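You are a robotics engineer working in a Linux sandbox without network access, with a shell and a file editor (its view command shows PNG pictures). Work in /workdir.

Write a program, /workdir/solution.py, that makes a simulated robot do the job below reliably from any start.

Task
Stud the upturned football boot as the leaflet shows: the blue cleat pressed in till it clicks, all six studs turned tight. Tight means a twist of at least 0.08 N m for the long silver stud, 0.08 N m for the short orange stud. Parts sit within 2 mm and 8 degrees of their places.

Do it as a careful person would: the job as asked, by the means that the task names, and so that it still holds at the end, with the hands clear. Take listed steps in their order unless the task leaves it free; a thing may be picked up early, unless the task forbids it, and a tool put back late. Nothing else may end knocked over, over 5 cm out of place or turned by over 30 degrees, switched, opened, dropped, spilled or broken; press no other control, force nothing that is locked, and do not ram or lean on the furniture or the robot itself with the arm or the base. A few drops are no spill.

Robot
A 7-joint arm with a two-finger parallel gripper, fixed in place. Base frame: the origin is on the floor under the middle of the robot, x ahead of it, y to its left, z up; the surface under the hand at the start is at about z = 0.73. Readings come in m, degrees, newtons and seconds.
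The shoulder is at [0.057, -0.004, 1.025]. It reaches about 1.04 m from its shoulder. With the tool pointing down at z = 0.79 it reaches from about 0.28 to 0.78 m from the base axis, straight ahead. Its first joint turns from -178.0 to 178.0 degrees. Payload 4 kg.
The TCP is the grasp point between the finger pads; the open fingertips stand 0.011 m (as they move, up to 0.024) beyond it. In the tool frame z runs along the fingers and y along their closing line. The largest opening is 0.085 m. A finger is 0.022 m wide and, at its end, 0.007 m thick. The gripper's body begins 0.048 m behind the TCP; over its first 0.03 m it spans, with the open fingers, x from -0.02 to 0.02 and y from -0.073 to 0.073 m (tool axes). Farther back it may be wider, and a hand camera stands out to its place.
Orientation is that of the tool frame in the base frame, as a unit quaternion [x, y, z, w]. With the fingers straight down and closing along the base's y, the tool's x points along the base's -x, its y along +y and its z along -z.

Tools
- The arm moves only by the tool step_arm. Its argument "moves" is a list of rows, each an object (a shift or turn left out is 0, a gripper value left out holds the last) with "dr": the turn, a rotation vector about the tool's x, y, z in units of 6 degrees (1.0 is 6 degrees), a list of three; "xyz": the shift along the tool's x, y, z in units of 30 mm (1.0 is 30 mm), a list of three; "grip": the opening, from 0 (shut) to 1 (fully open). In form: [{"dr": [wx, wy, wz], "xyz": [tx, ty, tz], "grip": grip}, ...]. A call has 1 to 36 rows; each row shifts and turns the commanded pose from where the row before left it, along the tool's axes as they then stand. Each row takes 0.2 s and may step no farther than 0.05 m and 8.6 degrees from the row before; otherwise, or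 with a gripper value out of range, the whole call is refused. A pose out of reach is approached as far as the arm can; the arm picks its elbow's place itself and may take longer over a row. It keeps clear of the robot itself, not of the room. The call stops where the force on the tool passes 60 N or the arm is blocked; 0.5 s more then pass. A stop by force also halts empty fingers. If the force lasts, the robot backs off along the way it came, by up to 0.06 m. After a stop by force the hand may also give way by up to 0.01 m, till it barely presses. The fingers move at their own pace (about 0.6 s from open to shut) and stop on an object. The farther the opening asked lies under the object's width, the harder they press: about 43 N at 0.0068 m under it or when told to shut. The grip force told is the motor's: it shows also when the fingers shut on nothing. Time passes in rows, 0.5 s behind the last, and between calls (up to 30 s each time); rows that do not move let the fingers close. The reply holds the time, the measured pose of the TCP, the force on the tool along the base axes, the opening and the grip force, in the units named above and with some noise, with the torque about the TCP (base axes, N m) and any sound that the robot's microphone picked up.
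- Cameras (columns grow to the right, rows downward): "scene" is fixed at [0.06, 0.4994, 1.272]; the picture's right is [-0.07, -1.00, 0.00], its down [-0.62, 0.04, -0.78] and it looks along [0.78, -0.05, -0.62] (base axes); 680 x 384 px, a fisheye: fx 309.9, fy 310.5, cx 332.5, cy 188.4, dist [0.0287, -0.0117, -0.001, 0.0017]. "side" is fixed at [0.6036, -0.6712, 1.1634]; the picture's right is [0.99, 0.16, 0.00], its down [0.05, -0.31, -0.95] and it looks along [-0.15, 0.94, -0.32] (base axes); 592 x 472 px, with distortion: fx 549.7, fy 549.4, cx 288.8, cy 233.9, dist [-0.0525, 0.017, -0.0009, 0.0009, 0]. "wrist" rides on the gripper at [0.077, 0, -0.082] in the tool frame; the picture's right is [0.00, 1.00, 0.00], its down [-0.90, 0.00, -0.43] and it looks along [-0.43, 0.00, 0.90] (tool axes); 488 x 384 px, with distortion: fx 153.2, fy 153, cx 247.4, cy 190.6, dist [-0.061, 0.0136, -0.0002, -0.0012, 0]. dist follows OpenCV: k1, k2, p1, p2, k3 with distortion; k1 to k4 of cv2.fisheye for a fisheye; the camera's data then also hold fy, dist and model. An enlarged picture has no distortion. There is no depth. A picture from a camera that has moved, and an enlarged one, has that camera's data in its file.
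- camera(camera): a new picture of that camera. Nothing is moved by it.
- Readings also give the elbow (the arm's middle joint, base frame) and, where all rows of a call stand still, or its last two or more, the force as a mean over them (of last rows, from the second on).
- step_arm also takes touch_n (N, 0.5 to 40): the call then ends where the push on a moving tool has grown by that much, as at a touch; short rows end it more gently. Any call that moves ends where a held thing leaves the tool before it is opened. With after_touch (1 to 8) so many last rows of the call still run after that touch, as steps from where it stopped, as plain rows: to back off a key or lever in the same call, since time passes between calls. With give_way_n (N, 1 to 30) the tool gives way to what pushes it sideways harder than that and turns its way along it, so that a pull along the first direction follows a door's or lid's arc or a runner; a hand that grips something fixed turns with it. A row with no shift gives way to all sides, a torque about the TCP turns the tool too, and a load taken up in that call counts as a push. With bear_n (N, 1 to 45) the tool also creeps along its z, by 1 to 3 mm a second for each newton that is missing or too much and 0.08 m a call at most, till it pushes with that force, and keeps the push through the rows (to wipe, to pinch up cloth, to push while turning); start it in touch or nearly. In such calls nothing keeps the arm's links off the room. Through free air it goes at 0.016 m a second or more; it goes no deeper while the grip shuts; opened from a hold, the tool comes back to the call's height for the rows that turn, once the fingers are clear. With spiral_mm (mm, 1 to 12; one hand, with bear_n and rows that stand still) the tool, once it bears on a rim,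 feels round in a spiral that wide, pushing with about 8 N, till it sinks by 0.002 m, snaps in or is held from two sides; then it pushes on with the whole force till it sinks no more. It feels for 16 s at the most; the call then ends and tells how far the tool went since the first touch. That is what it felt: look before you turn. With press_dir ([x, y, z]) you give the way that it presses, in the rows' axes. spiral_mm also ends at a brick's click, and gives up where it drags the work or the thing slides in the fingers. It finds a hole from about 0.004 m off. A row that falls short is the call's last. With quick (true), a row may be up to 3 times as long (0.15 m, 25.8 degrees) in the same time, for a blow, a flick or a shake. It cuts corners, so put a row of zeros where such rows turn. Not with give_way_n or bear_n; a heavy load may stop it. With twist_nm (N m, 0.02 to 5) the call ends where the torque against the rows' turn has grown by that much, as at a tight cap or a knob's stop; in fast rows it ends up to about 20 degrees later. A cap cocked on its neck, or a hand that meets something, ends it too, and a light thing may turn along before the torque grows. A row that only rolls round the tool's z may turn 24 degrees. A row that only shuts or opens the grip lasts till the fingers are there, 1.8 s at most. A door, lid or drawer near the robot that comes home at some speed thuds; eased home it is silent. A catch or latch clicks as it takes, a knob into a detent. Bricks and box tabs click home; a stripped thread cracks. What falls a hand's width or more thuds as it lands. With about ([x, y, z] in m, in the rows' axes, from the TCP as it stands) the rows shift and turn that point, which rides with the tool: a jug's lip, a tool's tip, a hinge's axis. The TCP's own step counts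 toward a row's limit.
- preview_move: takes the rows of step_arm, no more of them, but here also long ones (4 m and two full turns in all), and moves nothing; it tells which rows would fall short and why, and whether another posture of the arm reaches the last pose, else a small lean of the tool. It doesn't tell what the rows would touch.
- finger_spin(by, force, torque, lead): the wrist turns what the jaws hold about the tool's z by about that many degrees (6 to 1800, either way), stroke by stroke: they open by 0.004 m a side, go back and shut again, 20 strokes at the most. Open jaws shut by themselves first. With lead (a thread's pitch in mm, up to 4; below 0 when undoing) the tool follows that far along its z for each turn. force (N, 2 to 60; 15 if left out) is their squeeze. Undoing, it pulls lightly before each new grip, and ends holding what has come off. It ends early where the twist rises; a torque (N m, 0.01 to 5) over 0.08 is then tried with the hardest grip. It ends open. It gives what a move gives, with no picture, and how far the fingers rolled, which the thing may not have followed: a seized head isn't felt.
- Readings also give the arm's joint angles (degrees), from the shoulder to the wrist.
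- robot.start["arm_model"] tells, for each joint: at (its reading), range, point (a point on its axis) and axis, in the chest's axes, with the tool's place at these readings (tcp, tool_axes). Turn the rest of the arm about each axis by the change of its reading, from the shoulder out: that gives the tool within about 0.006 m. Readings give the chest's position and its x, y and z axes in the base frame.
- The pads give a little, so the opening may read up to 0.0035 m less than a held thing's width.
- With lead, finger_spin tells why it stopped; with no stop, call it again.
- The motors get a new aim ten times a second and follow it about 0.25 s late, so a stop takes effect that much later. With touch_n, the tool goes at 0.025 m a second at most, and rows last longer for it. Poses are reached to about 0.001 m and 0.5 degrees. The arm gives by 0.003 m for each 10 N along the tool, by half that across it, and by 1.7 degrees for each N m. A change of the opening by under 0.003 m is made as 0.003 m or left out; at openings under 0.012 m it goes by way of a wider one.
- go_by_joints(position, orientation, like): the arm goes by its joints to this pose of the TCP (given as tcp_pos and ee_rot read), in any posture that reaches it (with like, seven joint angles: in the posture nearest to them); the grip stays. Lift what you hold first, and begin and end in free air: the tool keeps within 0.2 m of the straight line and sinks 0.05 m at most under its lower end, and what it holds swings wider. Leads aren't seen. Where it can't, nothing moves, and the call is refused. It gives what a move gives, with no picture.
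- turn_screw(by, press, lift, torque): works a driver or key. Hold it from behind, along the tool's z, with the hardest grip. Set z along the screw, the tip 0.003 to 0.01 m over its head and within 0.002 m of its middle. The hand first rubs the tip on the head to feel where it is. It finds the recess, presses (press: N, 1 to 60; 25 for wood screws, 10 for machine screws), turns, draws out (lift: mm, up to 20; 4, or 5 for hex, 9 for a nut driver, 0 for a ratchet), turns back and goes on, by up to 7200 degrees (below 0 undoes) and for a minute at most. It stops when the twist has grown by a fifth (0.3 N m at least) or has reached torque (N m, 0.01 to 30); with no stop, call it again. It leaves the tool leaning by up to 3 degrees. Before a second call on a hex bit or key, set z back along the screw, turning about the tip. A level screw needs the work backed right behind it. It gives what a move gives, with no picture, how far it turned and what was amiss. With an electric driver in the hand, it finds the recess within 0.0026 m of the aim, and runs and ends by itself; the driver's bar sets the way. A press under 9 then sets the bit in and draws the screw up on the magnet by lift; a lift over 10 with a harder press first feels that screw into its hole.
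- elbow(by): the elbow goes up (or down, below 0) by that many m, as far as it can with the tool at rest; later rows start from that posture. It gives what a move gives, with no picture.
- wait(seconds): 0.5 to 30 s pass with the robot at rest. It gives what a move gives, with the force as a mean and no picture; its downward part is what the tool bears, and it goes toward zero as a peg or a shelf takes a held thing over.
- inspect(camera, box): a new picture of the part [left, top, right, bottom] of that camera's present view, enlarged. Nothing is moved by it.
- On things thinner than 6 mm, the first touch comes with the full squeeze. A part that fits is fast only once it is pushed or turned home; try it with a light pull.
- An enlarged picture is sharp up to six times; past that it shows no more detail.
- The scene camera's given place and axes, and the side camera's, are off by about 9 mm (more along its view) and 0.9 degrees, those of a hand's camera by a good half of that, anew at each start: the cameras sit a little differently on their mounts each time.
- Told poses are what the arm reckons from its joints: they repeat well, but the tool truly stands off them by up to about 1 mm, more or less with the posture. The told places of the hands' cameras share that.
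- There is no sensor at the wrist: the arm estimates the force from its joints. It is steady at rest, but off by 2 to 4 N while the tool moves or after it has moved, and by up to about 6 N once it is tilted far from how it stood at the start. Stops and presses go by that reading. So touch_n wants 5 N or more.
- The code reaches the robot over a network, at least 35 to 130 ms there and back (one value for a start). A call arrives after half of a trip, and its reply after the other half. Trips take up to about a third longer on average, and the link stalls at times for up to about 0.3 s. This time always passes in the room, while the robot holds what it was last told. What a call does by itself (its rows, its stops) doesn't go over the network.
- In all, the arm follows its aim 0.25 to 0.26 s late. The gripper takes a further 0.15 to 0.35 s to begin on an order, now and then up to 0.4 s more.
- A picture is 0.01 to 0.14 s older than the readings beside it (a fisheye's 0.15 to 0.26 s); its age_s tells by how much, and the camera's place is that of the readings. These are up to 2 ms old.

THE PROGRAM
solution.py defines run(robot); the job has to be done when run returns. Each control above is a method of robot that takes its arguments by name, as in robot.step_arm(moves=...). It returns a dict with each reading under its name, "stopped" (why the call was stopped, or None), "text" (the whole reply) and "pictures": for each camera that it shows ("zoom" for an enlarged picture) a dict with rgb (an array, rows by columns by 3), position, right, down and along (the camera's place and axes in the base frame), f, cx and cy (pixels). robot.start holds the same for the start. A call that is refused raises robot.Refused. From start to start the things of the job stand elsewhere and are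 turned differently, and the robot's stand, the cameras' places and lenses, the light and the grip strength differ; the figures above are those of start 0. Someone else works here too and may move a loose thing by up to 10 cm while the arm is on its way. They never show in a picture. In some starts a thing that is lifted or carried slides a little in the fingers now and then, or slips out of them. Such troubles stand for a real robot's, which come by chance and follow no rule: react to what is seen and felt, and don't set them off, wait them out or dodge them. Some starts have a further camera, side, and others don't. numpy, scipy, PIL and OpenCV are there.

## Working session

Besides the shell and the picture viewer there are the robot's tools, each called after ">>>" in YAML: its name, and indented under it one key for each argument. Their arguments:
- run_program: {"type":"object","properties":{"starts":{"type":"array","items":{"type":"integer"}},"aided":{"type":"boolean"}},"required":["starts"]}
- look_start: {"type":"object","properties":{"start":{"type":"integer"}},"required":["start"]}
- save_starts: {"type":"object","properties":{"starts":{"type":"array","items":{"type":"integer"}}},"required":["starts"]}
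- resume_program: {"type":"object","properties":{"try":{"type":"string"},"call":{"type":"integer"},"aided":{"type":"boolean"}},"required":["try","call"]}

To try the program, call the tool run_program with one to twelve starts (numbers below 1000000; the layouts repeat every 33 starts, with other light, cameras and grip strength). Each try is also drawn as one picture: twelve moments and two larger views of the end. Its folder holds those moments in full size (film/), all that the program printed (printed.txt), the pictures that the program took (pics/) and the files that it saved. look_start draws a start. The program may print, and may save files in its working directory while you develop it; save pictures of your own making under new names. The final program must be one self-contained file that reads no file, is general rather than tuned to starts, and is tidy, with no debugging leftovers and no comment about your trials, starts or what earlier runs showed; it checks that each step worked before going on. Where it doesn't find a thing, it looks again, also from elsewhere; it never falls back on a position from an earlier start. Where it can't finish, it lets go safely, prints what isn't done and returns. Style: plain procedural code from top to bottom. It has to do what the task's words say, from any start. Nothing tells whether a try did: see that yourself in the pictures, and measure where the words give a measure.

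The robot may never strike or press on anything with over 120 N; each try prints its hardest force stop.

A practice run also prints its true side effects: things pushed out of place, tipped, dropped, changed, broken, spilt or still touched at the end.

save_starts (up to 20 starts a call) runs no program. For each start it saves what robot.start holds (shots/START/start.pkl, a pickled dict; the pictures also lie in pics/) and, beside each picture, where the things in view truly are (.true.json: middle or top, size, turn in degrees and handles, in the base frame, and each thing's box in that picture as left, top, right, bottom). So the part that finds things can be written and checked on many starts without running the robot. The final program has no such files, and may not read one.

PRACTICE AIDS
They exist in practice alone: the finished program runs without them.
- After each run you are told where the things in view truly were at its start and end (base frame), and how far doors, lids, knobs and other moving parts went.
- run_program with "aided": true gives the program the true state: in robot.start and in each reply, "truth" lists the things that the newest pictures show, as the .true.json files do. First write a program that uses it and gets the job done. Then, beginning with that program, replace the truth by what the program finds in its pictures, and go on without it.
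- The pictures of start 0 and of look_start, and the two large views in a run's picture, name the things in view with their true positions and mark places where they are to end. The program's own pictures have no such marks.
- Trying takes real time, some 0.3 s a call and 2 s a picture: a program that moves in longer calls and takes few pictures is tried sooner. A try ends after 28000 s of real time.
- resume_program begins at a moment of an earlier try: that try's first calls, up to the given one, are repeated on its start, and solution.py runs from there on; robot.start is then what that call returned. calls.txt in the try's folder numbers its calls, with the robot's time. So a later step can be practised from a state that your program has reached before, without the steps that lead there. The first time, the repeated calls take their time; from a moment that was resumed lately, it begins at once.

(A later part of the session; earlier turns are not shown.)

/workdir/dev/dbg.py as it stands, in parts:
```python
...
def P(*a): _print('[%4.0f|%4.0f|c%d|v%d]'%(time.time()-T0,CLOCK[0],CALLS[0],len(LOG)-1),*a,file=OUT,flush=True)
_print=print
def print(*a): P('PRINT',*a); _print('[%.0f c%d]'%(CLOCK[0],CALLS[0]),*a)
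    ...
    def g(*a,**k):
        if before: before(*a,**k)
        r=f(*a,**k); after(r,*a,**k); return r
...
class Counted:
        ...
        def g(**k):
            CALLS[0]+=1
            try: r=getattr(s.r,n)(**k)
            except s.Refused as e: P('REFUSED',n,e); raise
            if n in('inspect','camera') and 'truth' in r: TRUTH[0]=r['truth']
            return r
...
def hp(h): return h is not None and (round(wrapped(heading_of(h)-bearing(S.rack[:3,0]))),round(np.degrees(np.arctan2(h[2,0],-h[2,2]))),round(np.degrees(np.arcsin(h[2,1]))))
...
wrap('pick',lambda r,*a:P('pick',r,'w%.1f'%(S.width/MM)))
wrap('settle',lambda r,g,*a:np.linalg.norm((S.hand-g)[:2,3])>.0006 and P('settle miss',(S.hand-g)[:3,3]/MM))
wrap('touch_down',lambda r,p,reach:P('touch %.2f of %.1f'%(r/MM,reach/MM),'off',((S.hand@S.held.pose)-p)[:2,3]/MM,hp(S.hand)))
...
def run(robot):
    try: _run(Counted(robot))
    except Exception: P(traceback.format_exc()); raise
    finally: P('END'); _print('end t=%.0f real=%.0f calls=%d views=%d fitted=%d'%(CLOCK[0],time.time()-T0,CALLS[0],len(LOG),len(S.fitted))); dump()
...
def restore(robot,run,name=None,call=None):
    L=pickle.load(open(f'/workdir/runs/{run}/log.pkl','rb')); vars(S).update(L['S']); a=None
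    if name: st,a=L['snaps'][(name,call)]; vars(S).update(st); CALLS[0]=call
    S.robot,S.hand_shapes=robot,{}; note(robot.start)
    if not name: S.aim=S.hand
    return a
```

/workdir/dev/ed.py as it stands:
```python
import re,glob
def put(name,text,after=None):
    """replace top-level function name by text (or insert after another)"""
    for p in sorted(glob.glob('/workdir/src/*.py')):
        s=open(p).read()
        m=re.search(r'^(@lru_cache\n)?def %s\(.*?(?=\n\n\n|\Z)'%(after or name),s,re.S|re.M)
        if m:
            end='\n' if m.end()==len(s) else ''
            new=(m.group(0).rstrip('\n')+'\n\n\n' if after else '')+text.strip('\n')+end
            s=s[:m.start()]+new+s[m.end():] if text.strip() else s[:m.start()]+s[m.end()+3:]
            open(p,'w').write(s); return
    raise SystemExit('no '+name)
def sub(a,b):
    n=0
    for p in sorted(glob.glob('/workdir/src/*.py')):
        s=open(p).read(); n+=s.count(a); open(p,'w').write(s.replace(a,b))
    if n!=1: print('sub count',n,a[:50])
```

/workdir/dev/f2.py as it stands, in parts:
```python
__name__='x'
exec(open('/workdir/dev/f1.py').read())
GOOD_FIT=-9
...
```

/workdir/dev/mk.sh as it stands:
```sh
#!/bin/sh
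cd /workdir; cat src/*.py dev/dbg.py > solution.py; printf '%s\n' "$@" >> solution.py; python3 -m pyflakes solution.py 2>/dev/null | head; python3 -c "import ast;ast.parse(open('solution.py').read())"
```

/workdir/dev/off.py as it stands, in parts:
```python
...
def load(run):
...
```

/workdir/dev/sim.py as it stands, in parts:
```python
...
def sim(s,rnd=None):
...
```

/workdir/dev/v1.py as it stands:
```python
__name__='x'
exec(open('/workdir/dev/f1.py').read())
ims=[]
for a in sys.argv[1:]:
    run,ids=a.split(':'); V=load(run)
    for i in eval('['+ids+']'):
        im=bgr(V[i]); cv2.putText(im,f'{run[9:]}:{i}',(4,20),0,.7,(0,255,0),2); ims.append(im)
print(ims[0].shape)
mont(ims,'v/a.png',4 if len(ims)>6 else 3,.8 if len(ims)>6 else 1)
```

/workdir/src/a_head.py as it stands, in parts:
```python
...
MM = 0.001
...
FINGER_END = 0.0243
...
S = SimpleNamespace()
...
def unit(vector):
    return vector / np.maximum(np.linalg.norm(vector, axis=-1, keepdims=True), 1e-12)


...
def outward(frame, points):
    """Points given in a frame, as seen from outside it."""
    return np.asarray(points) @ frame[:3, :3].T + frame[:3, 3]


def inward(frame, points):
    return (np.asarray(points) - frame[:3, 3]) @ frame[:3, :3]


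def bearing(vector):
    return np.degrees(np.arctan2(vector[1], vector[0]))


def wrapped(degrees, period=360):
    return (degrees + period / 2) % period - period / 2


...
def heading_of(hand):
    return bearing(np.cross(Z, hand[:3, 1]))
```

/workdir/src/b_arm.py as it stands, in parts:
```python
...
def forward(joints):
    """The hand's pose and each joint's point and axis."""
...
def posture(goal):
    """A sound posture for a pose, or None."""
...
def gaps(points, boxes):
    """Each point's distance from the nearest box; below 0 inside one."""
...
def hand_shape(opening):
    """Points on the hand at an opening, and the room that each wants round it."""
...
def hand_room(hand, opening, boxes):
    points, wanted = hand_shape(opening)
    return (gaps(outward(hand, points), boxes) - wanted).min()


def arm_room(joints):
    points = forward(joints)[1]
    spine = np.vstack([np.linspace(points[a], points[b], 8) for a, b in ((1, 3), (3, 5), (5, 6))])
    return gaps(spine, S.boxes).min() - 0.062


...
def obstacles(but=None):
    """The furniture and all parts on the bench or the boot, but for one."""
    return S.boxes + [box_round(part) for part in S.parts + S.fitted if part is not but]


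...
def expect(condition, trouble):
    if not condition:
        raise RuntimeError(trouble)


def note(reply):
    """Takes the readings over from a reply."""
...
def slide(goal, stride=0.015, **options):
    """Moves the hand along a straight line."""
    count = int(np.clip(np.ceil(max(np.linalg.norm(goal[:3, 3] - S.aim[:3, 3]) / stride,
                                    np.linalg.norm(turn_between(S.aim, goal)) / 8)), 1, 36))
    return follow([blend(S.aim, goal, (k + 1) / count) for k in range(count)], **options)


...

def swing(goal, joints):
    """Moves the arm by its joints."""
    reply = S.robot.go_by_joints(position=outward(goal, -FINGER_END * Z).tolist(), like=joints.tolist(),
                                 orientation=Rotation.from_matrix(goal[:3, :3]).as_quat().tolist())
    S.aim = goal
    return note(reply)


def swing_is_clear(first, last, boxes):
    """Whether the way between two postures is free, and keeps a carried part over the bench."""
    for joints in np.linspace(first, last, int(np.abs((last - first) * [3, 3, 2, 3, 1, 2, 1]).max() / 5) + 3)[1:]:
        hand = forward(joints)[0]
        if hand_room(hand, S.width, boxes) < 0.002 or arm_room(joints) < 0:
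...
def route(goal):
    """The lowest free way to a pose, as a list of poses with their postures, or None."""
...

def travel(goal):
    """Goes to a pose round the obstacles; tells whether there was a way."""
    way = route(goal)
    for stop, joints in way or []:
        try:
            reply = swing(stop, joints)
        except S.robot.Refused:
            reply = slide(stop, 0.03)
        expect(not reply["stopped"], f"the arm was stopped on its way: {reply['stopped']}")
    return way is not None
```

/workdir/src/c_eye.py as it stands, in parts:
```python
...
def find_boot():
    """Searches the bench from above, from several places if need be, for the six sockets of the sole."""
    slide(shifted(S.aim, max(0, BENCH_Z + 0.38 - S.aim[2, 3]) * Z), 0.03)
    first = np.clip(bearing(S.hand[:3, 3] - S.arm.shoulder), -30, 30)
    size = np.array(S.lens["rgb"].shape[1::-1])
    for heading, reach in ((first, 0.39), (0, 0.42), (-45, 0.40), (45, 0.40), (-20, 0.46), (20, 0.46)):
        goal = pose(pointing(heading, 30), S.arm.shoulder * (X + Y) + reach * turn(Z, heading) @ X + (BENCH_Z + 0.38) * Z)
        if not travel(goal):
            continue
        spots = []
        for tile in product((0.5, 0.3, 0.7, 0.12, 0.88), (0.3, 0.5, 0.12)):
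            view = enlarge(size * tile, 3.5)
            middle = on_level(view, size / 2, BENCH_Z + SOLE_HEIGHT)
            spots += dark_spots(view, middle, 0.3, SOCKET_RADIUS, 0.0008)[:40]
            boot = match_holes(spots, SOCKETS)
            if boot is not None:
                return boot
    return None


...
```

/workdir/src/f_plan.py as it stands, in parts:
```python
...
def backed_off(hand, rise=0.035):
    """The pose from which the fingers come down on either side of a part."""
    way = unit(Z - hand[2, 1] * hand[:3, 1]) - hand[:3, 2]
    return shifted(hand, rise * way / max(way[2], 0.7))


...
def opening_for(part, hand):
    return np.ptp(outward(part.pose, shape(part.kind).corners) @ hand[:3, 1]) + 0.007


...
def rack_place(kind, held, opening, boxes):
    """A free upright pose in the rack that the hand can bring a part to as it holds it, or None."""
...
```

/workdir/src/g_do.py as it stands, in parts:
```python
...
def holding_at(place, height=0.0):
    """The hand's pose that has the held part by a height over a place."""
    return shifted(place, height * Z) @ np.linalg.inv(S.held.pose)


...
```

```bash
cd /workdir && python3 - <<'EOF'
import sys; sys.path.insert(0,'/workdir/dev')
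from ed import *
sub('''        if not travel(goal):
            continue
        spots = []''','''        joints = posture(goal)
        if joints is None:
            continue
        swing(goal, joints)
        spots = []''')
put('swing','''
def swing(goal, joints):
    """Moves the arm by its joints, or along a straight line where the robot finds no way for that."""
    try:
        reply = S.robot.go_by_joints(position=outward(goal, -FINGER_END * Z).tolist(), like=joints.tolist(),
                                     orientation=Rotation.from_matrix(goal[:3, :3]).as_quat().tolist())
        S.aim = goal
        note(reply)
    except S.robot.Refused:
        reply = slide(goal, 0.03)
    expect(not reply["stopped"], f"the arm was stopped on its way: {reply['stopped']}")
''')
put('travel','''
def travel(goal):
    """Goes to a pose round the obstacles; tells whether there was a way."""
    way = route(goal)
    for stop, joints in way or []:
        swing(stop, joints)
    return way is not None
''')
s=open('/workdir/dev/dbg.py').read()
s=s.replace("except Exception: P(traceback.format_exc()); raise","except Exception: P(traceback.format_exc()); _print('CRASH',traceback.format_exc()[-300:])")
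open('/workdir/dev/dbg.py','w').write(s)
EOF
dev/mk.sh "ATTEMPTS=5"
```

```text
(no output)
```

>>> run_program:
  starts: [1,6]
  aided: true

```text
start 1: the program ran to its end; ended at 3425 s after 2658 calls; force stops 0; side effects: none; picture: runs/019_start1/film.png
truly, at the start (base frame, m): blue centre cleat middle [0.664, -0.043, 0.736], turned -74.0 degrees; long silver stud middle [0.281, 0.218, 0.738], turned -111.0 degrees; long silver stud middle [0.33, 0.185, 0.738], turned -166.0 degrees; short orange stud middle [0.471, 0.175, 0.738], turned 99.0 degrees; short orange stud middle [0.601, -0.073, 0.738], turned -20.0 degrees; short orange stud middle [0.364, 0.117, 0.738], turned 151.0 degrees; short orange stud middle [0.599, 0.031, 0.738], turned -13.0 degrees; boot leaflet middle [0.309, 0.465, 0.863], turned -44.0 degrees
truly, at the end (base frame, m): blue centre cleat middle [0.62, 0.149, 0.866], turned 135.0 degrees; long silver stud middle [0.53, 0.272, 0.87], turned -115.0 degrees; long silver stud middle [0.499, 0.241, 0.87], turned -75.0 degrees; short orange stud middle [0.66, 0.14, 0.867], turned -115.0 degrees; short orange stud middle [0.579, 0.152, 0.867], turned -135.0 degrees; short orange stud middle [0.62, 0.193, 0.867], turned -155.0 degrees; short orange stud middle [0.627, 0.106, 0.867], turned -135.0 degrees; black heel tip middle [0.701, -0.091, 0.745], turned 45.0 degrees; black heel tip middle [0.747, -0.045, 0.745], turned 45.0 degrees
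[256 c172] Setback: there is no way to the long silver stud.
[441 c337] Setback: the long silver stud did not find its socket.
[1076 c816] Setback: the fingers missed the long silver stud.
[1173 c882] Setback: the long silver stud did not stay where it was put.
[1295 c937] Setback: the long silver stud is no longer where it was.
[1785 c1304] Setback: there is no way to the short orange stud.
[3032 c2347] Setback: there is no way to the short orange stud.
[3425 c2658] The cleat is in and all six studs are tight.
end t=3425 real=4771 calls=2658 views=378 fitted=7

start 6: the program ran to its end; ended at 2642 s after 2124 calls; force stops 0; side effects: none; picture: runs/019_start6/film.png
truly, at the start (base frame, m): blue centre cleat middle [0.546, 0.08, 0.736], turned 21.0 degrees; long silver stud middle [0.341, 0.167, 0.738], turned -36.0 degrees; long silver stud middle [0.638, -0.032, 0.738], turned 87.0 degrees; short orange stud middle [0.598, 0.046, 0.738], turned 7.0 degrees; short orange stud middle [0.659, -0.006, 0.738], turned 130.0 degrees; short orange stud middle [0.629, -0.114, 0.738], turned -125.0 degrees; short orange stud middle [0.4, 0.085, 0.738], turned -137.0 degrees; boot leaflet middle [0.347, 0.414, 0.863], turned -46.0 degrees; yellow sneaker middle [0.043, 0.678, 1.038], turned -135.0 degrees
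truly, at the end (base frame, m): blue centre cleat middle [0.656, 0.114, 0.866], turned 135.0 degrees; long silver stud middle [0.565, 0.236, 0.87], turned -155.0 degrees; long silver stud middle [0.534, 0.206, 0.87], turned -45.0 degrees; short orange stud middle [0.662, 0.071, 0.867], turned -134.0 degrees; short orange stud middle [0.695, 0.104, 0.867], turned -115.0 degrees; short orange stud middle [0.614, 0.117, 0.867], turned -135.0 degrees; short orange stud middle [0.655, 0.158, 0.867], turned -155.0 degrees; black heel tip middle [0.736, -0.127, 0.745], turned 45.0 degrees; black heel tip middle [0.783, -0.08, 0.745], turned 45.0 degrees; worn heel tip middle [0.828, -0.202, 0.87], turned 45.0 degrees
[276 c165] Setback: the arm was stopped on its way: the arm was blocked (hand on something outside); the commanded pose is now the measured one.
[2642 c2124] The cleat is in and all six studs are tight.
end t=2642 real=3676 calls=2124 views=184 fitted=7
```

```bash
cd /workdir; cat > dev/tr.sh <<'EOF'
#!/bin/sh
# usage: tr.sh run from_call to_call [width]
awk -F'|' -v a=$2 -v b=$3 '{c=substr($3,2)+0; if(c>=a&&c<=b) print}' /workdir/runs/$1/trace.txt | grep -v -e '] @' -e 'settle miss' -e '] fit \[' | cut -d'|' -f3- | sed -e 's/array//g' -e 's/  */ /g' | cut -c1-${4:-170}
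EOF
chmod +x dev/tr.sh; dev/tr.sh 019_start1 55 340 | grep -v -e identify -e press; echo; dev/tr.sh 019_start6 125 168 | grep -v -e identify -e press
```

```text
c60|v39] survey c(224.7,51.7,-10.1)t90b-118/1.20 o(-66.3,69.9,-8.0)t90b143/1.08 o(126.5,59.1,-8.0)t90b32/1.05 o(-100.7,-47.0,-8.0)t90b-163/1.04 o(201.3,-14.1,-8.0)t90b25/
c60|v39] move c(224.7,51.7,-10.1)t90b-118/1.20 (-119, 0, 0) False False
c68|v40] pick True w20.8
c70|v41] held w20.8 prior [-8.18 -0. -3.72] a90 fit [-8.11 -0.19 -3.66] a90 1.14 free [-8.22 -0.09 -3.37] a86 1.38 TRUE (([-7.88, 0.76, -4.29]), 90, 90)
c78|v42] held w20.8 prior [-8.11 -0. -3.66] a90 fit [-8.18 0.21 -3.72] a90 0.90 free [-8.03 0.21 -3.6 ] a85 1.18 TRUE (([-7.2 , -0.18, -3.72]), 0, 0)
c80|v42] touch 3.58 of 7.0 off [ 0.47 -0.26] (90, 90, 0)
c81|v42] in 0.24 off [ 0.29 -0.21]
c85|v43] move c(138.2,-0.5,2.5)t0b45/1.11 (-1, 0, 0) False False
c96|v44] pick True w12.2
c101|v45] held w12.2 prior [-0.1 0. -0.36] a-0 fit [-0.26 0.44 -0.48] a-0 1.11 free [-2.64 0.45 -1.81] a48 1.13 TRUE (([-0.77, -0.22, -0.9 ]), 0, 0)
c102|v46] sole misses [[-0.53, 0.15], [-0.64, 0.09]]
c105|v46] touch 3.34 of 7.0 off [0.22 0.03] (0, 0, 0)
c106|v46] in 1.24 off [0.42 0.13]
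c111|v47] standing 1.39 [0.3 0.6 0. ] 16 {'name': 'blue centre cleat', 'centre': [0.621, 0.149, 0.867], 'size': [0.021, 0.012, 0.019], 'yaw': 135.0, 'tilt': 0, 'foot_top_
c123|v47] > heard: snap F [-8.3, -0.1, 24.8]
c124|v47] work namespace(heading=20, lean=0, stroke=60, seat=([0.53, 0.27, 0.86]), turned=None)
c127|v48] leaflet 0.70 [-172.03 64.9 -13.69]
c146|v63] survey o(-66.4,69.7,-8.0)t90b144/1.07 o(126.2,58.9,-8.0)t90b32/1.05 o(-100.8,-47.0,-8.0)t90b-163/1.05 o(201.2,-14.2,-8.0)t90b25/0.95 s(-172.5,-22.3,-8.0)t90b-11
c146|v63] move s(-172.5,-22.3,-8.0)t90b-119/0.90 (-120, 0, 0) False False
c154|v64] pick True w18.2
c156|v65] held w18.2 prior [-3.51 0. -6.3 ] a90 fit [-3.59 -0.2 -6.36] a90 1.08 free [-3.59 -0.19 -6.36] a91 1.10 TRUE (([-3.21, 0.25, -6.5 ]), 90, 90)
c158|v65] REFUSED go_by_joints it found no way there; nothing moved
c160|v65] REFUSED go_by_joints it found no way there; nothing moved
c163|v66] held w18.2 prior [-3.59 -0. -6.36] a90 fit [-3.59 -0.48 -6.36] a90 1.06 free [-3.45 -0.46 -6.44] a89 1.09 TRUE (([-3.64, -0.85, -6.85]), 0, 0)
c166|v66] touch 2.18 of 6.0 off [ 0.27 -0.44] (90, 90, 0)
c167|v66] in 0.96 off [ 0.31 -0.62]
c171|v67] move s(46.7,-0.3,6.5)t0b45/0.98 (0, 0, 0) False False
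c172|v67] NO WAY (0, 0, 0)
c172|v67] PRINT Setback: there is no way to the long silver stud.
c179|v68] leaflet 0.70 [-172.03 64.9 -13.69]
c199|v84] survey s(47.0,-0.1,6.5)t0b45/1.12 o(-66.3,69.9,-8.0)t90b143/1.09 o(126.3,59.1,-8.0)t90b32/1.05 o(-100.5,-46.8,-8.0)t90b-163/1.04 o(201.5,-14.1,-8.0)t90b25/0.97 
c199|v84] move s(47.0,-0.1,6.5)t0b45/1.12 (0, 0, 0) False False
c207|v85] pick True w16.0
c212|v86] held w16.0 prior [-0.02 0. -4.19] a-0 fit [-0.34 -0.27 -4.43] a-0 1.13 free [-0.47 -0.28 -4.36] a0 1.14 TRUE (([-1.16, 0.2 , -4.6 ]), 0, 0)
c213|v87] sole misses [[-0.23, 0.53]]
c217|v87] touch 6.16 of 6.0 off [ 0.52 -0.09] (20, 0, 0)
c225|v87] touch 5.40 of 6.0 off [-0.44 -0.05] (20, 0, 0)
c229|v87] touch 5.90 of 6.0 off [-0.95 -0.18] (20, 0, 0)
c233|v87] touch 5.60 of 6.0 off [-0.55 -1.14] (20, 0, 0)
c237|v87] touch 6.40 of 6.0 off [ 0.8 -1.35] (20, 0, 0)
c245|v87] touch 6.90 of 6.0 off [0.01 0.24] (20, 0, 0)
c253|v87] touch 7.11 of 6.0 off [-0.72 1.23] (20, -1, 0)
c261|v87] touch 6.82 of 6.0 off [-1.65 1.07] (21, -2, 0)
c269|v87] touch 6.83 of 6.0 off [ 1.14 -1.7 ] (21, -2, 1)
c277|v87] touch 8.00 of 6.0 off [1.58 0.55] (20, 0, 0)
c285|v87] touch 7.90 of 6.0 off [0.06 0.07] (20, 0, 0)
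c289|v87] touch 7.90 of 6.0 off [ 0.26 -0.25] (20, 0, 0)
c297|v87] touch 7.90 of 6.0 off [0.76 0.07] (20, 0, 0)
c303|v87] touch 7.90 of 6.0 off [ 0.94 -0.15] (20, 0, 0)
c306|v87] touch 7.60 of 6.0 off [0.56 0.45] (20, 0, 0)
c311|v87] touch 7.80 of 6.0 off [0.74 0.25] (20, 0, 0)
c317|v87] touch 8.00 of 6.0 off [0.53 0.17] (20, 0, 0)
c321|v87] touch 7.90 of 6.0 off [0.26 0.25] (20, 0, 0)
c329|v87] touch 11.40 of 6.0 off [0.8 0.36] (20, 0, 0)
c337|v87] touch 11.50 of 6.0 off [ 0.58 -0.06] (20, 0, -1)
c337|v87] PRINT Setback: the long silver stud did not find its socket.

c134|v46] > heard: snap F [-3.2, -0.4, 18.3]
c135|v46] work namespace(heading=160, lean=30, stroke=60, seat=([0.56, 0.24, 0.86]), turned=None)
c138|v47] leaflet 0.72 [-164. 51. -14.]
c153|v60] survey o(145.3,75.2,-8.0)t90b174/1.29 o(-102.8,-43.8,-8.0)t90b-90/1.21 s(148.9,42.0,-8.0)t90b-137/1.16 o(65.0,68.4,-8.0)t90b52/1.14 o(200.3,-22.5,-8.0)t90b-80/1
c153|v60] move s(-202.6,-27.3,-8.0)t90b9/0.89 (9, 0, 0) False False
c161|v61] pick True w18.4
c163|v62] held w18.4 prior [-3.64 -0. -6.03] a90 fit [-3.64 0.49 -6.03] a90 1.25 free [-3.57 0.49 -6.18] a91 1.27 TRUE (([-3.74, 0.32, -5.81]), 90, 90)
c165|v62] > stops so far: 1 | stopped: the arm was blocked (hand on something outside); the commanded pose is now the measured one F [0.5, 3.0, 2.1]
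c165|v62] PRINT Setback: the arm was stopped on its way: the arm was blocked (hand on something outside); the commanded pose is now the measured one.
c166|v62] > stops so far: 1 F [0.2, 1.9, 2.9]
c167|v62] > stops so far: 1 F [0.8, 3.7, 0.6]
c168|v62] > stops so far: 1 F [0.8, 1.6, 3.4]
```

```bash
cd /workdir && cat > dev/h1.py <<'EOF'
import re,sys,numpy as np
for run in sys.argv[1:]:
    n=0
    for l in open(f'/workdir/runs/{run}/trace.txt'):
        if '] held' in l:
            n+=1; v=[np.array([float(x) for x in re.findall(r'-?\d+\.\d*',m)]) for m in re.findall(r'\[([^\]|]*)\]',l)]
            a=list(map(int,re.findall(r' a(-?\d+)',l)))
            if len(v)<4 or np.abs(v[0]-v[3]).max()>1.6 or (abs(a[0]-a[2])>5): print(run[9:],re.sub(r' +',' ',l[11:].strip().replace('array',''))[:175])
    print(n,'measures')
EOF
python3 dev/h1.py 019_start1 019_start6; dev/tr.sh 019_start1 795 940 150 | grep -v -e 'None TRUE None' -e press -e leaflet -e "identify orange" | head -50
```

```text
1 c101|v45] held w12.2 prior [-0.1 0. -0.36] a-0 fit [-0.26 0.44 -0.48] a-0 1.11 free [-2.64 0.45 -1.81] a48 1.13 TRUE (([-0.77, -0.22, -0.9 ]), 0, 0)
24 measures
6 c88|v41] held w20.7 prior [-8. 0. -3.91] a90 fit [-8. 0.26 -3.91] a90 0.88 free [-8.31 0.26 -3.94] a86 0.99 TRUE (([-8.5 , -0.33, -5.7 ]), 0, 0)
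6 c563|v102] held w18.4 prior [-4.23 0. -6.17] a90 fit [-4.55 -0.1 -6.41] a90 1.08 free [-4.48 -0.11 -6.56] a91 1.10 TRUE (([-4.3 , -0.19, -7.82]), 0, 0)
22 measures
c796|v177] identify silver [-611. -44. -8.] s(-614.8,-43.6,-8.0)t90b-72/0.81 TRUE None
c803|v184] survey o(-66.4,69.8,-8.0)t90b143/1.06 o(-100.7,-47.0,-8.0)t90b-163/1.05 o(126.3,59.1,-8.0)t90b32/1.04 o(201.3,-13.9,-8.0)t90b25/0.95 s(-614
c803|v184] move s(-614.8,-43.6,-8.0)t90b-72/0.81 (17, -30, 0) (-180, -30, 0) [205.2 40. -9. ]
c808|v185] identify silver [-615. -44. -8.] s(-613.0,-42.2,-8.0)t90b-71/0.86 TRUE None
c816|v185] PRINT Setback: the fingers missed the long silver stud.
c843|v201] identify silver [182. 68. -8.] None TRUE ('silver', None, 0)
c863|v215] identify silver [183. 66. -8.] s(178.8,63.0,-3.5)t180b52/0.76 TRUE ('silver', ([-0.2 , -0.49, -0.81]), 0)
c867|v219] survey o(-66.5,69.7,-8.0)t90b143/1.08 o(126.3,58.9,-8.0)t90b32/1.04 o(-100.7,-47.2,-8.0)t90b-163/1.04 o(201.3,-14.1,-8.0)t90b24/0.96 s(178.
c867|v219] move s(178.8,63.0,-3.5)t180b52/0.76 (-97, 0, 0) (100, 0, 0) [180. 60. -8.3]
c871|v220] identify silver [179. 63. -3.] s(179.5,60.7,-3.5)t180b52/0.77 TRUE ('silver', ([-1.39, -2.65, -0.81]), 0)
c875|v220] pick True w18.2
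c882|v221] identify silver [180. 60. -3.] None TRUE ('silver', None, 0)
c882|v221] PRINT Setback: the long silver stud did not stay where it was put.
c895|v228] identify silver [191. 61. -8.] None TRUE ('silver', None, 0)
c907|v236] identify silver [180. 58. -8.] s(181.0,56.6,-3.5)t180b70/0.77 TRUE ('silver', ([-0.2 , -1.59, 0.19]), 0)
c908|v237] survey o(126.3,59.1,-8.0)t90b32/1.11 o(-66.4,69.9,-8.0)t90b142/1.02 o(-100.8,-46.8,-8.0)t90b-163/0.97 o(201.3,-14.2,-8.0)t90b25/0.93 s(181.
c908|v237] move s(181.0,56.6,-3.5)t180b70/0.77 (71, 0, 0) (-45, 0, 0) [190. 50. -9.16]
c912|v238] identify silver [181. 57. -3.] s(181.0,59.2,-3.5)t14b-114/0.76 TRUE ('silver', ([1.6 , 0.32, 0.23]), 0)
c916|v238] pick True w16.0
c923|v239] identify silver [190. 50. -4.] s(187.1,53.4,-4.3)t29b-50/0.81 TRUE ('silver', ([ 0.82, 1.85, -0.59]), 0)
c923|v239] move s(187.1,53.4,-4.3)t29b-50/0.81 (-51, 0, 0) (-110, -45, 0) [192.14 55.87 -10.69]
c927|v240] identify silver [187. 53. -4.] s(190.2,49.8,-3.5)t14b137/0.80 TRUE ('silver', ([ 0.39, -2.87, 0.23]), 0)
c927|v240] pick False w25.0
c927|v240] move s(190.2,49.8,-3.5)t14b137/0.81 (137, 45, 0) False False
c932|v241] identify silver [190. 50. -3.] s(188.8,50.8,-3.5)t180b75/0.96 TRUE ('silver', ([ 0.13, -1.2 , 0.19]), 0)
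c932|v241] pick False w25.0
c932|v241] move s(188.8,50.8,-3.5)t180b75/0.81 (165, 0, 0) (45, 0, 0) [190. 50. -8.3]
c937|v242] identify silver [189. 51. -3.] None TRUE ('silver', None, 0)
c937|v242] PRINT Setback: the long silver stud is no longer where it was.
```

```bash
cd /workdir && cat > dev/r4.py <<'EOF'
def _run(robot):
    restore(robot,'019_start6','stand_in_rack',161)
    pts,w=hand_shape(S.width); Q=outward(S.hand,pts); g=np.array([gaps(Q,[b]) for b in obstacles()]); i,j=np.unravel_index(g.argmin(),g.shape)
    P(inward(S.rack,S.hand[:3,3])/MM,hp(S.hand),S.joints,'box',i,g.min()/MM,pts[j]/MM,g.min(1)/MM,arm_room(S.joints))
    for c in ('scene','side','wrist'):
        try: robot.camera(camera=c)
        except Exception: pass
EOF
dev/mk.sh "$(cat dev/r4.py)"; grep -n '@ stand' runs/019_start6/trace.txt | head -3; sed -n '163,166p' runs/019_start6/calls.txt
```

```text
35:[ 194| 143|c80|v39] @ stand_in_rack
77:[ 378| 262|c161|v61] @ stand_in_rack
123:[ 496| 341|c205|v80] @ stand_in_rack
163 263.0 s inspect
164 266.6 s go_by_joints
165 275.5 s go_by_joints
166 276.3 s step_arm
```

>>> resume_program:
  try: "019_start6"
  call: 165

```text
start 6: the program ran to its end; ended at 276 s after 3 calls; force stops 0; side effects: fb stud0 is still touched; picture: runs/020_start6/film.png
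truly, at the start (base frame, m): blue centre cleat middle [0.546, 0.08, 0.736], turned 21.0 degrees; long silver stud middle [0.341, 0.167, 0.738], turned -36.0 degrees; long silver stud middle [0.638, -0.032, 0.738], turned 87.0 degrees; short orange stud middle [0.598, 0.046, 0.738], turned 7.0 degrees; short orange stud middle [0.659, -0.006, 0.738], turned 130.0 degrees; short orange stud middle [0.629, -0.114, 0.738], turned -125.0 degrees; short orange stud middle [0.4, 0.085, 0.738], turned -137.0 degrees; boot leaflet middle [0.347, 0.414, 0.863], turned -46.0 degrees; yellow sneaker middle [0.043, 0.678, 1.038], turned -135.0 degrees
truly, at the end (base frame, m): blue centre cleat middle [0.656, 0.114, 0.866], turned 135.0 degrees; long silver stud middle [0.511, 0.187, 0.836], turned -132.0 degrees; long silver stud middle [0.638, -0.032, 0.738], turned 87.0 degrees; short orange stud middle [0.598, 0.046, 0.738], turned 7.0 degrees; short orange stud middle [0.659, -0.006, 0.738], turned 130.0 degrees; short orange stud middle [0.629, -0.114, 0.738], turned -125.0 degrees; short orange stud middle [0.4, 0.085, 0.738], turned -137.0 degrees; boot leaflet middle [0.347, 0.414, 0.863], turned -46.0 degrees; black heel tip middle [0.783, -0.08, 0.745], turned 45.0 degrees; black heel tip middle [0.736, -0.127, 0.745], turned 45.0 degrees
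end t=276 real=307 calls=164 views=0 fitted=1
```

```bash
cd /workdir && cut -c1-400 runs/020_start6/trace.txt; ls runs/020_start6/pics | head; cat > dev/rs.py <<'EOF'
__name__='x'
exec(open('/workdir/dev/sim.py').read())
def snapat(run,name,call):
    L=pickle.load(open(f'/workdir/runs/{run}/log.pkl','rb')); vars(S).clear(); vars(S).update(L['S']); st,a=L['snaps'][(name,call)]; vars(S).update(st); S.hand_shapes={}; return a
def hp(h): return (round(wrapped(heading_of(h)-bearing(S.rack[:3,0]))),round(np.degrees(np.arctan2(h[2,0],-h[2,2]))),round(np.degrees(np.arcsin(h[2,1]))))
def show(way):
    for h,j in [(S.aim,S.joints)]+(way or []): print('  ',(inward(S.rack,h[:3,3])/MM).round(),hp(h),j.round())
EOF
cat > /tmp/t.py <<'EOF'
exec(open('/workdir/dev/rs.py').read())
snapat('019_start6','stand_in_rack',161)
F=rack_place(S.held.kind,S.held.pose,S.width+.005,obstacles()); show(route(holding_at(F,.026)))
snapat('019_start1','stand_in_rack',154)
F=rack_place(S.held.kind,S.held.pose,S.width+.005,obstacles()); show(route(holding_at(F,.026)))
part,hand=snapat('019_start1','pick',171); S.width=opening_for(part,hand); g=backed_off(hand); show([(g,posture(g))]); print(hand_room(S.hand,S.width,obstacles()),hand_room(forward(S.joints)[0],S.width,obstacles()),hand_room(g,S.width,obstacles()),route(g))
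EOF
python3 /tmp/t.py;  python3 dev/v1.py 019_start1:201,215,220,221,241,242
```

```text
[ 304| 276|c161|v-1]    > stops so far: 1 | stopped: the arm was blocked (hand on something outside); the commanded pose is now the measured one F [0.5, 3.0, 2.1]
[ 304| 276|c161|v-1] [-96.34 114.03  90.35] (92, 51, -1) [-17.6  40.5 -23.2 137.2  40.3 -37.6   8.9] box 3 -5.4688113199494595 [11. 16.  0.] [ 97.38 107.4   87.43  -5.47  51.3  144.43 265.63 364.67  34.83  20.62 143.6  310.08 373.21 493.11 209.26 113.05 207.31 144.4  260.5  114.61] 0.09024084893991816
[ 307| 276|c164|v-1] END
194_scene.json
194_scene.png
195_side.json
195_side.png
196_wrist.json
196_wrist.png
   [-199.  -26.   21.] (9, 0, 0) [ 31.  29.   2. 128.  -3.  22. -63.]
   [-199.  -26.  159.] (9, 0, 0) [ 30.  12.   0. 117.  -0.  51. -66.]
   [ 46.   6. 159.] (90, 90, 0) [-41.  63.   1. 125.  87. -91.   8.]
   [46.  6. 36.] (90, 90, 0) [-40.  82.   2. 114.  87. -93.  16.]
   [-175.  -26.   21.] (-121, 0, 0) [ 30.  30.  -6. 128.   7.  22. 153.]
   [-175.  -26.  159.] (-121, 0, 0) [ 34.  11.  -0. 118.   0.  51. 160.]
   [ 46.   6. 159.] (90, 90, 0) [-41.  65.   0. 134.  87. -92.  19.]
   [46.  6. 36.] (90, 90, 0) [-40.  85.   2. 121.  86. -94.  26.]
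   [ 48. -29.  46.] (90, 90, 0) [-97. 111. -53. 121. -26.  18. 156.]
   [47. -0. 37.] (0, 0, 0) [  6.  36.  -0. 105.   0.  38. -51.]
0.025589176518725172 0.02583847867917549 0.017836724930797587 None
(385, 488, 3)
```

View /workdir/v/a.png

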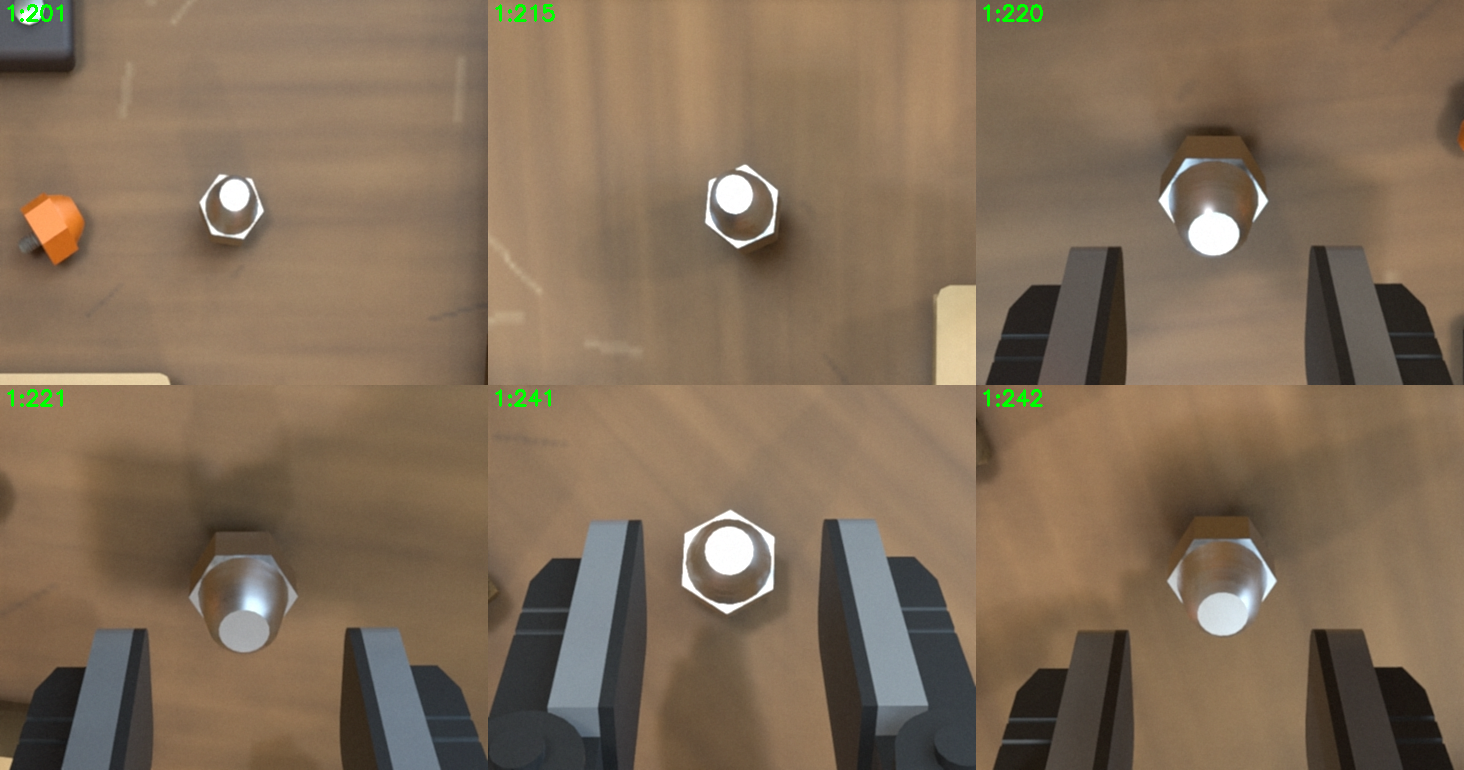

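```bash
cd /workdir && cat > /tmp/t.py <<'EOF'
exec(open('/workdir/dev/rs.py').read())
for run in ('019_start6','019_start1'):
  L=pickle.load(open(f'/workdir/runs/{run}/log.pkl','rb')); keys=list(L['snaps'])
  for n,(name,call) in enumerate(keys):
    if name!='stand_in_rack': continue
    snapat(run,name,call)
    F=rack_place(S.held.kind,S.held.pose,S.width+.005,obstacles()); way=route(holding_at(F,.026)); j=S.joints; out=[]
    for h,k in way:
        T=np.array([outward(forward(q)[0],-FINGER_END*Z) for q in np.linspace(j,k,30)]); j=k; d=unit(T[-1]-T[0])
        out.append((round((min(T[0,2],T[-1,2])-T[:,2].min())/MM),round(np.linalg.norm(np.cross(T-T[0],d),axis=1).max()/MM)))
    print(run,call,out,j.round(),L['snaps'][keys[n+1]][0]['joints'].round())
EOF
python3 /tmp/t.py; grep -c REFUSED runs/019*/trace.txt;  grep REFUSED runs/019*/trace.txt | cut -c1-60; for r in 019_start1 019_start6; do grep -e '] ran' -e '] standing' -e 'sole miss' -e '] work' -e 'snap' runs/$r/trace.txt | cut -d']' -f2- | sed -e 's/{.*yaw/ yaw/' -e 's/, .tilt.*//' -e 's/namespace//' -e 's/, seat.*//' -e 's/  */ /g'| tr '\n' ';' | sed 's/ work/\nwork/g'; echo; done
```

```text
019_start6 80 [(0, 0), (36, 51), (3, 63), (0, 0)] [-41.  80.   3.  99.  87. -93.  -2.] [-45.  79.   4. 100.  91. -94.  -2.]
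019_start6 161 [(0, 8), (93, 112), (0, 6)] [-40.  82.   2. 114.  87. -93.  16.] [  -7.   56.    2.   65.   -2.   59. -106.]
019_start6 205 [(0, 0), (4, 14), (15, 35), (9, 36), (3, 20), (0, 0)] [-41.  82.   2. 114.  87. -93.  16.] [-46.  80.   3. 115.  92. -92.  15.]
019_start6 555 [(4, 19), (17, 37), (12, 29), (3, 19)] [-40.  82.   2. 114.  87. -93.  16.] [-45.  80.   3. 115.  92. -93.  16.]
019_start6 908 [(0, 8), (96, 80), (0, 5)] [-40.  82.   2. 114.  87. -93.  16.] [ -43.   80.    6.  115.  -89.   96. -164.]
019_start6 1249 [(0, 0), (4, 12), (12, 19), (10, 19), (1, 21), (0, 0)] [-40.  82.   2. 114.  87. -93.  16.] [-46.  80.   3. 115.  92. -92.  16.]
019_start6 1525 [(0, 0), (4, 13), (15, 29), (9, 26), (2, 21), (0, 0)] [-40.  82.   2. 114.  87. -93.  16.] [-45.  81.   3. 115.  92. -93.  16.]
019_start6 1873 [(0, 0), (4, 13), (14, 28), (9, 26), (2, 21), (0, 0)] [-40.  82.   2. 114.  86. -93.  16.] [-46.  80.   3. 115.  92. -92.  16.]
019_start1 68 [(0, 0), (4, 21), (16, 39), (7, 35), (0, 15), (0, 0)] [-41.  80.   2. 107.  87. -93.   7.] [-45.  79.   4. 109.  91. -94.   8.]
019_start1 154 [(0, 9), (121, 129), (0, 6)] [-40.  85.   2. 121.  86. -94.  26.] [-97. 111. -53. 121. -26.  18. 156.]
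019_start1 375 [(0, 9), (117, 136), (0, 6)] [-40.  85.   2. 122.  86. -93.  26.] [-45.  83.   4. 123.  92. -94.  26.]
019_start1 993 [(0, 2), (17, 36), (51, 89), (0, 2)] [-41.  85.   2. 122.  87. -93.  27.] [-46.  84.   4. 123.  93. -94.  27.]
019_start1 1282 [(0, 8), (121, 110), (0, 6)] [-40.  85.   2. 121.  87. -94.  26.] [-97. 111. -53. 121. -26.  19. 156.]
019_start1 1672 [(0, 0), (3, 9), (9, 11), (13, 24), (4, 19), (0, 0)] [-40.  85.   2. 122.  86. -93.  26.] [-45.  83.   4. 123.  92. -94.  26.]
019_start1 1968 [(0, 0), (3, 9), (9, 13), (13, 26), (5, 20), (0, 0)] [-40.  85.   2. 122.  86. -93.  26.] [-45.  83.   4. 123.  92. -94.  26.]
019_start1 2377 [(0, 0), (3, 10), (10, 14), (13, 26), (5, 20), (0, 0)] [-40.  85.   2. 122.  86. -93.  26.] [-45.  83.   4. 123.  92. -93.  26.]
runs/019_start1/trace.txt:7
runs/019_start6/trace.txt:2
runs/019_start1/trace.txt:[ 334| 234|c158|v65] REFUSED go_by
runs/019_start1/trace.txt:[ 343| 239|c160|v65] REFUSED go_by
runs/019_start1/trace.txt:[1994|1359|c973|v259] REFUSED go_b
runs/019_start1/trace.txt:[2065|1410|c998|v262] REFUSED go_b
runs/019_start1/trace.txt:[2524|1761|c1286|v286] REFUSED go_
runs/019_start1/trace.txt:[2531|1765|c1288|v286] REFUSED go_
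runs/019_start1/trace.txt:[4227|3018|c2339|v355] REFUSED go_
runs/019_start6/trace.txt:[1746|1212|c912|v125] REFUSED go_b
runs/019_start6/trace.txt:[1754|1218|c914|v125] REFUSED go_b

work (heading=0, lean=0, stroke=0; sole misses [[-0.53, 0.15], [-0.64, 0.09]]; standing 1.39 [0.3 0.6 0. ] 16 yaw': 135.0; > heard: snap F [-8.3, -0.1, 24.8];
work (heading=20, lean=0, stroke=60; sole misses [[-0.23, 0.53]]; sole misses [[-0.26, 0.28]]; standing 1.38 [ 0. -0.4 5. ] 36 yaw': -175.0; ran 2121 total 2181; standing 1.33 [ 0.7 -0.3 0. ] 35 yaw': -115.0; ran 20 total 2201;
work (heading=60, lean=0, stroke=120; sole misses [[-0.55, 0.6]]; standing 1.37 [ 0.6 -0.2 5. ] 14 yaw': 165.0; ran 2059 total 2179; standing 1.31 [0.3 0. 0. ] 15 yaw': -75.0; ran 20 total 2199;
work (heading=340, lean=0, stroke=60; sole misses [[-0.26, 0.07]]; standing 1.32 [ 0.3 -0.1 5. ] 56 yaw': 145.0; ran 2121 total 2181; standing 1.29 [ 0.1 -0.4 0. ] 56 yaw': -155.0; ran 15 total 2196;
work (heading=60, lean=0, stroke=120; sole misses [[-0.36, 0.54]]; standing 1.28 [-0.3 0.8 2.5] 16 yaw': 105.0; ran 2061 total 2181; standing 1.25 [0.8 0.3 0. ] 16 yaw': -135.0; ran 17 total 2198;
work (heading=20, lean=0, stroke=60; sole misses [[-0.19, 0.15]]; standing 1.33 [-0.4 0.3 5. ] 34 yaw': -175.0; ran 2119 total 2179; standing 1.32 [ 0.4 -0.1 0. ] 35 yaw': -115.0; ran 20 total 2199;
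work (heading=60, lean=0, stroke=120; sole misses [[-0.44, 0.3]]; standing 1.22 [-0.5 1. 2.5] 15 yaw': 105.0; ran 2060 total 2180; standing 1.30 [0.4 0.3 0. ] 15 yaw': -135.0; ran 20 total 2200;

work (heading=0, lean=0, stroke=0; sole misses [[-0.06, 0.06], [-0.36, -0.17]]; standing 1.44 [-0.2 0.3 0. ] 15 yaw': 135.0; > heard: snap F [-3.2, -0.4, 18.3];
work (heading=160, lean=30, stroke=60; sole misses [[0.11, 0.25]]; standing 1.74 [ 0.2 -0.2 5. ] 57 yaw': 145.0; ran 2121 total 2181; standing 1.79 [ 0. -0.1 2.5] 55 yaw': -155.0; ran 20 total 2201;
work (heading=30, lean=0, stroke=60; sole misses [[-0.03, 0.07]]; standing 1.60 [0.1 0. 5. ] 46 yaw': -104.0; ran 2121 total 2181; standing 1.48 [-0.4 -0.2 0. ] 46 yaw': -45.0; ran 15 total 2196;
work (heading=340, lean=0, stroke=60; sole misses [[-0.06, 0.22]]; standing 1.51 [ 0. -0.1 5. ] 55 yaw': 145.0; ran 2120 total 2180; standing 1.48 [ 0.1 -0.4 0. ] 55 yaw': -155.0; ran 20 total 2200;
work (heading=60, lean=0, stroke=120; sole misses [[-0.1, -0.11]]; standing 1.46 [-0.8 -0.3 5. ] 15 yaw': 105.0; ran 2060 total 2180; standing 1.44 [-0.2 0.1 0. ] 15 yaw': -135.0; ran 20 total 2200;
work (heading=20, lean=0, stroke=60; sole misses [[-0.48, -0.01]]; standing 1.50 [-0.2 -0.2 5. ] 35 yaw': -175.0; ran 2120 total 2180; standing 1.45 [-0.2 0.1 0. ] 35 yaw': -115.0; ran 20 total 2200;
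work (heading=60, lean=0, stroke=120; sole misses [[-0.37, -0.14]]; standing 1.40 [-0.2 -0.2 5. ] 16 yaw': 106.0; ran 2061 total 2181; standing 1.38 [-0.1 0.2 0. ] 17 yaw': -134.0; ran 17 total 2198;
```

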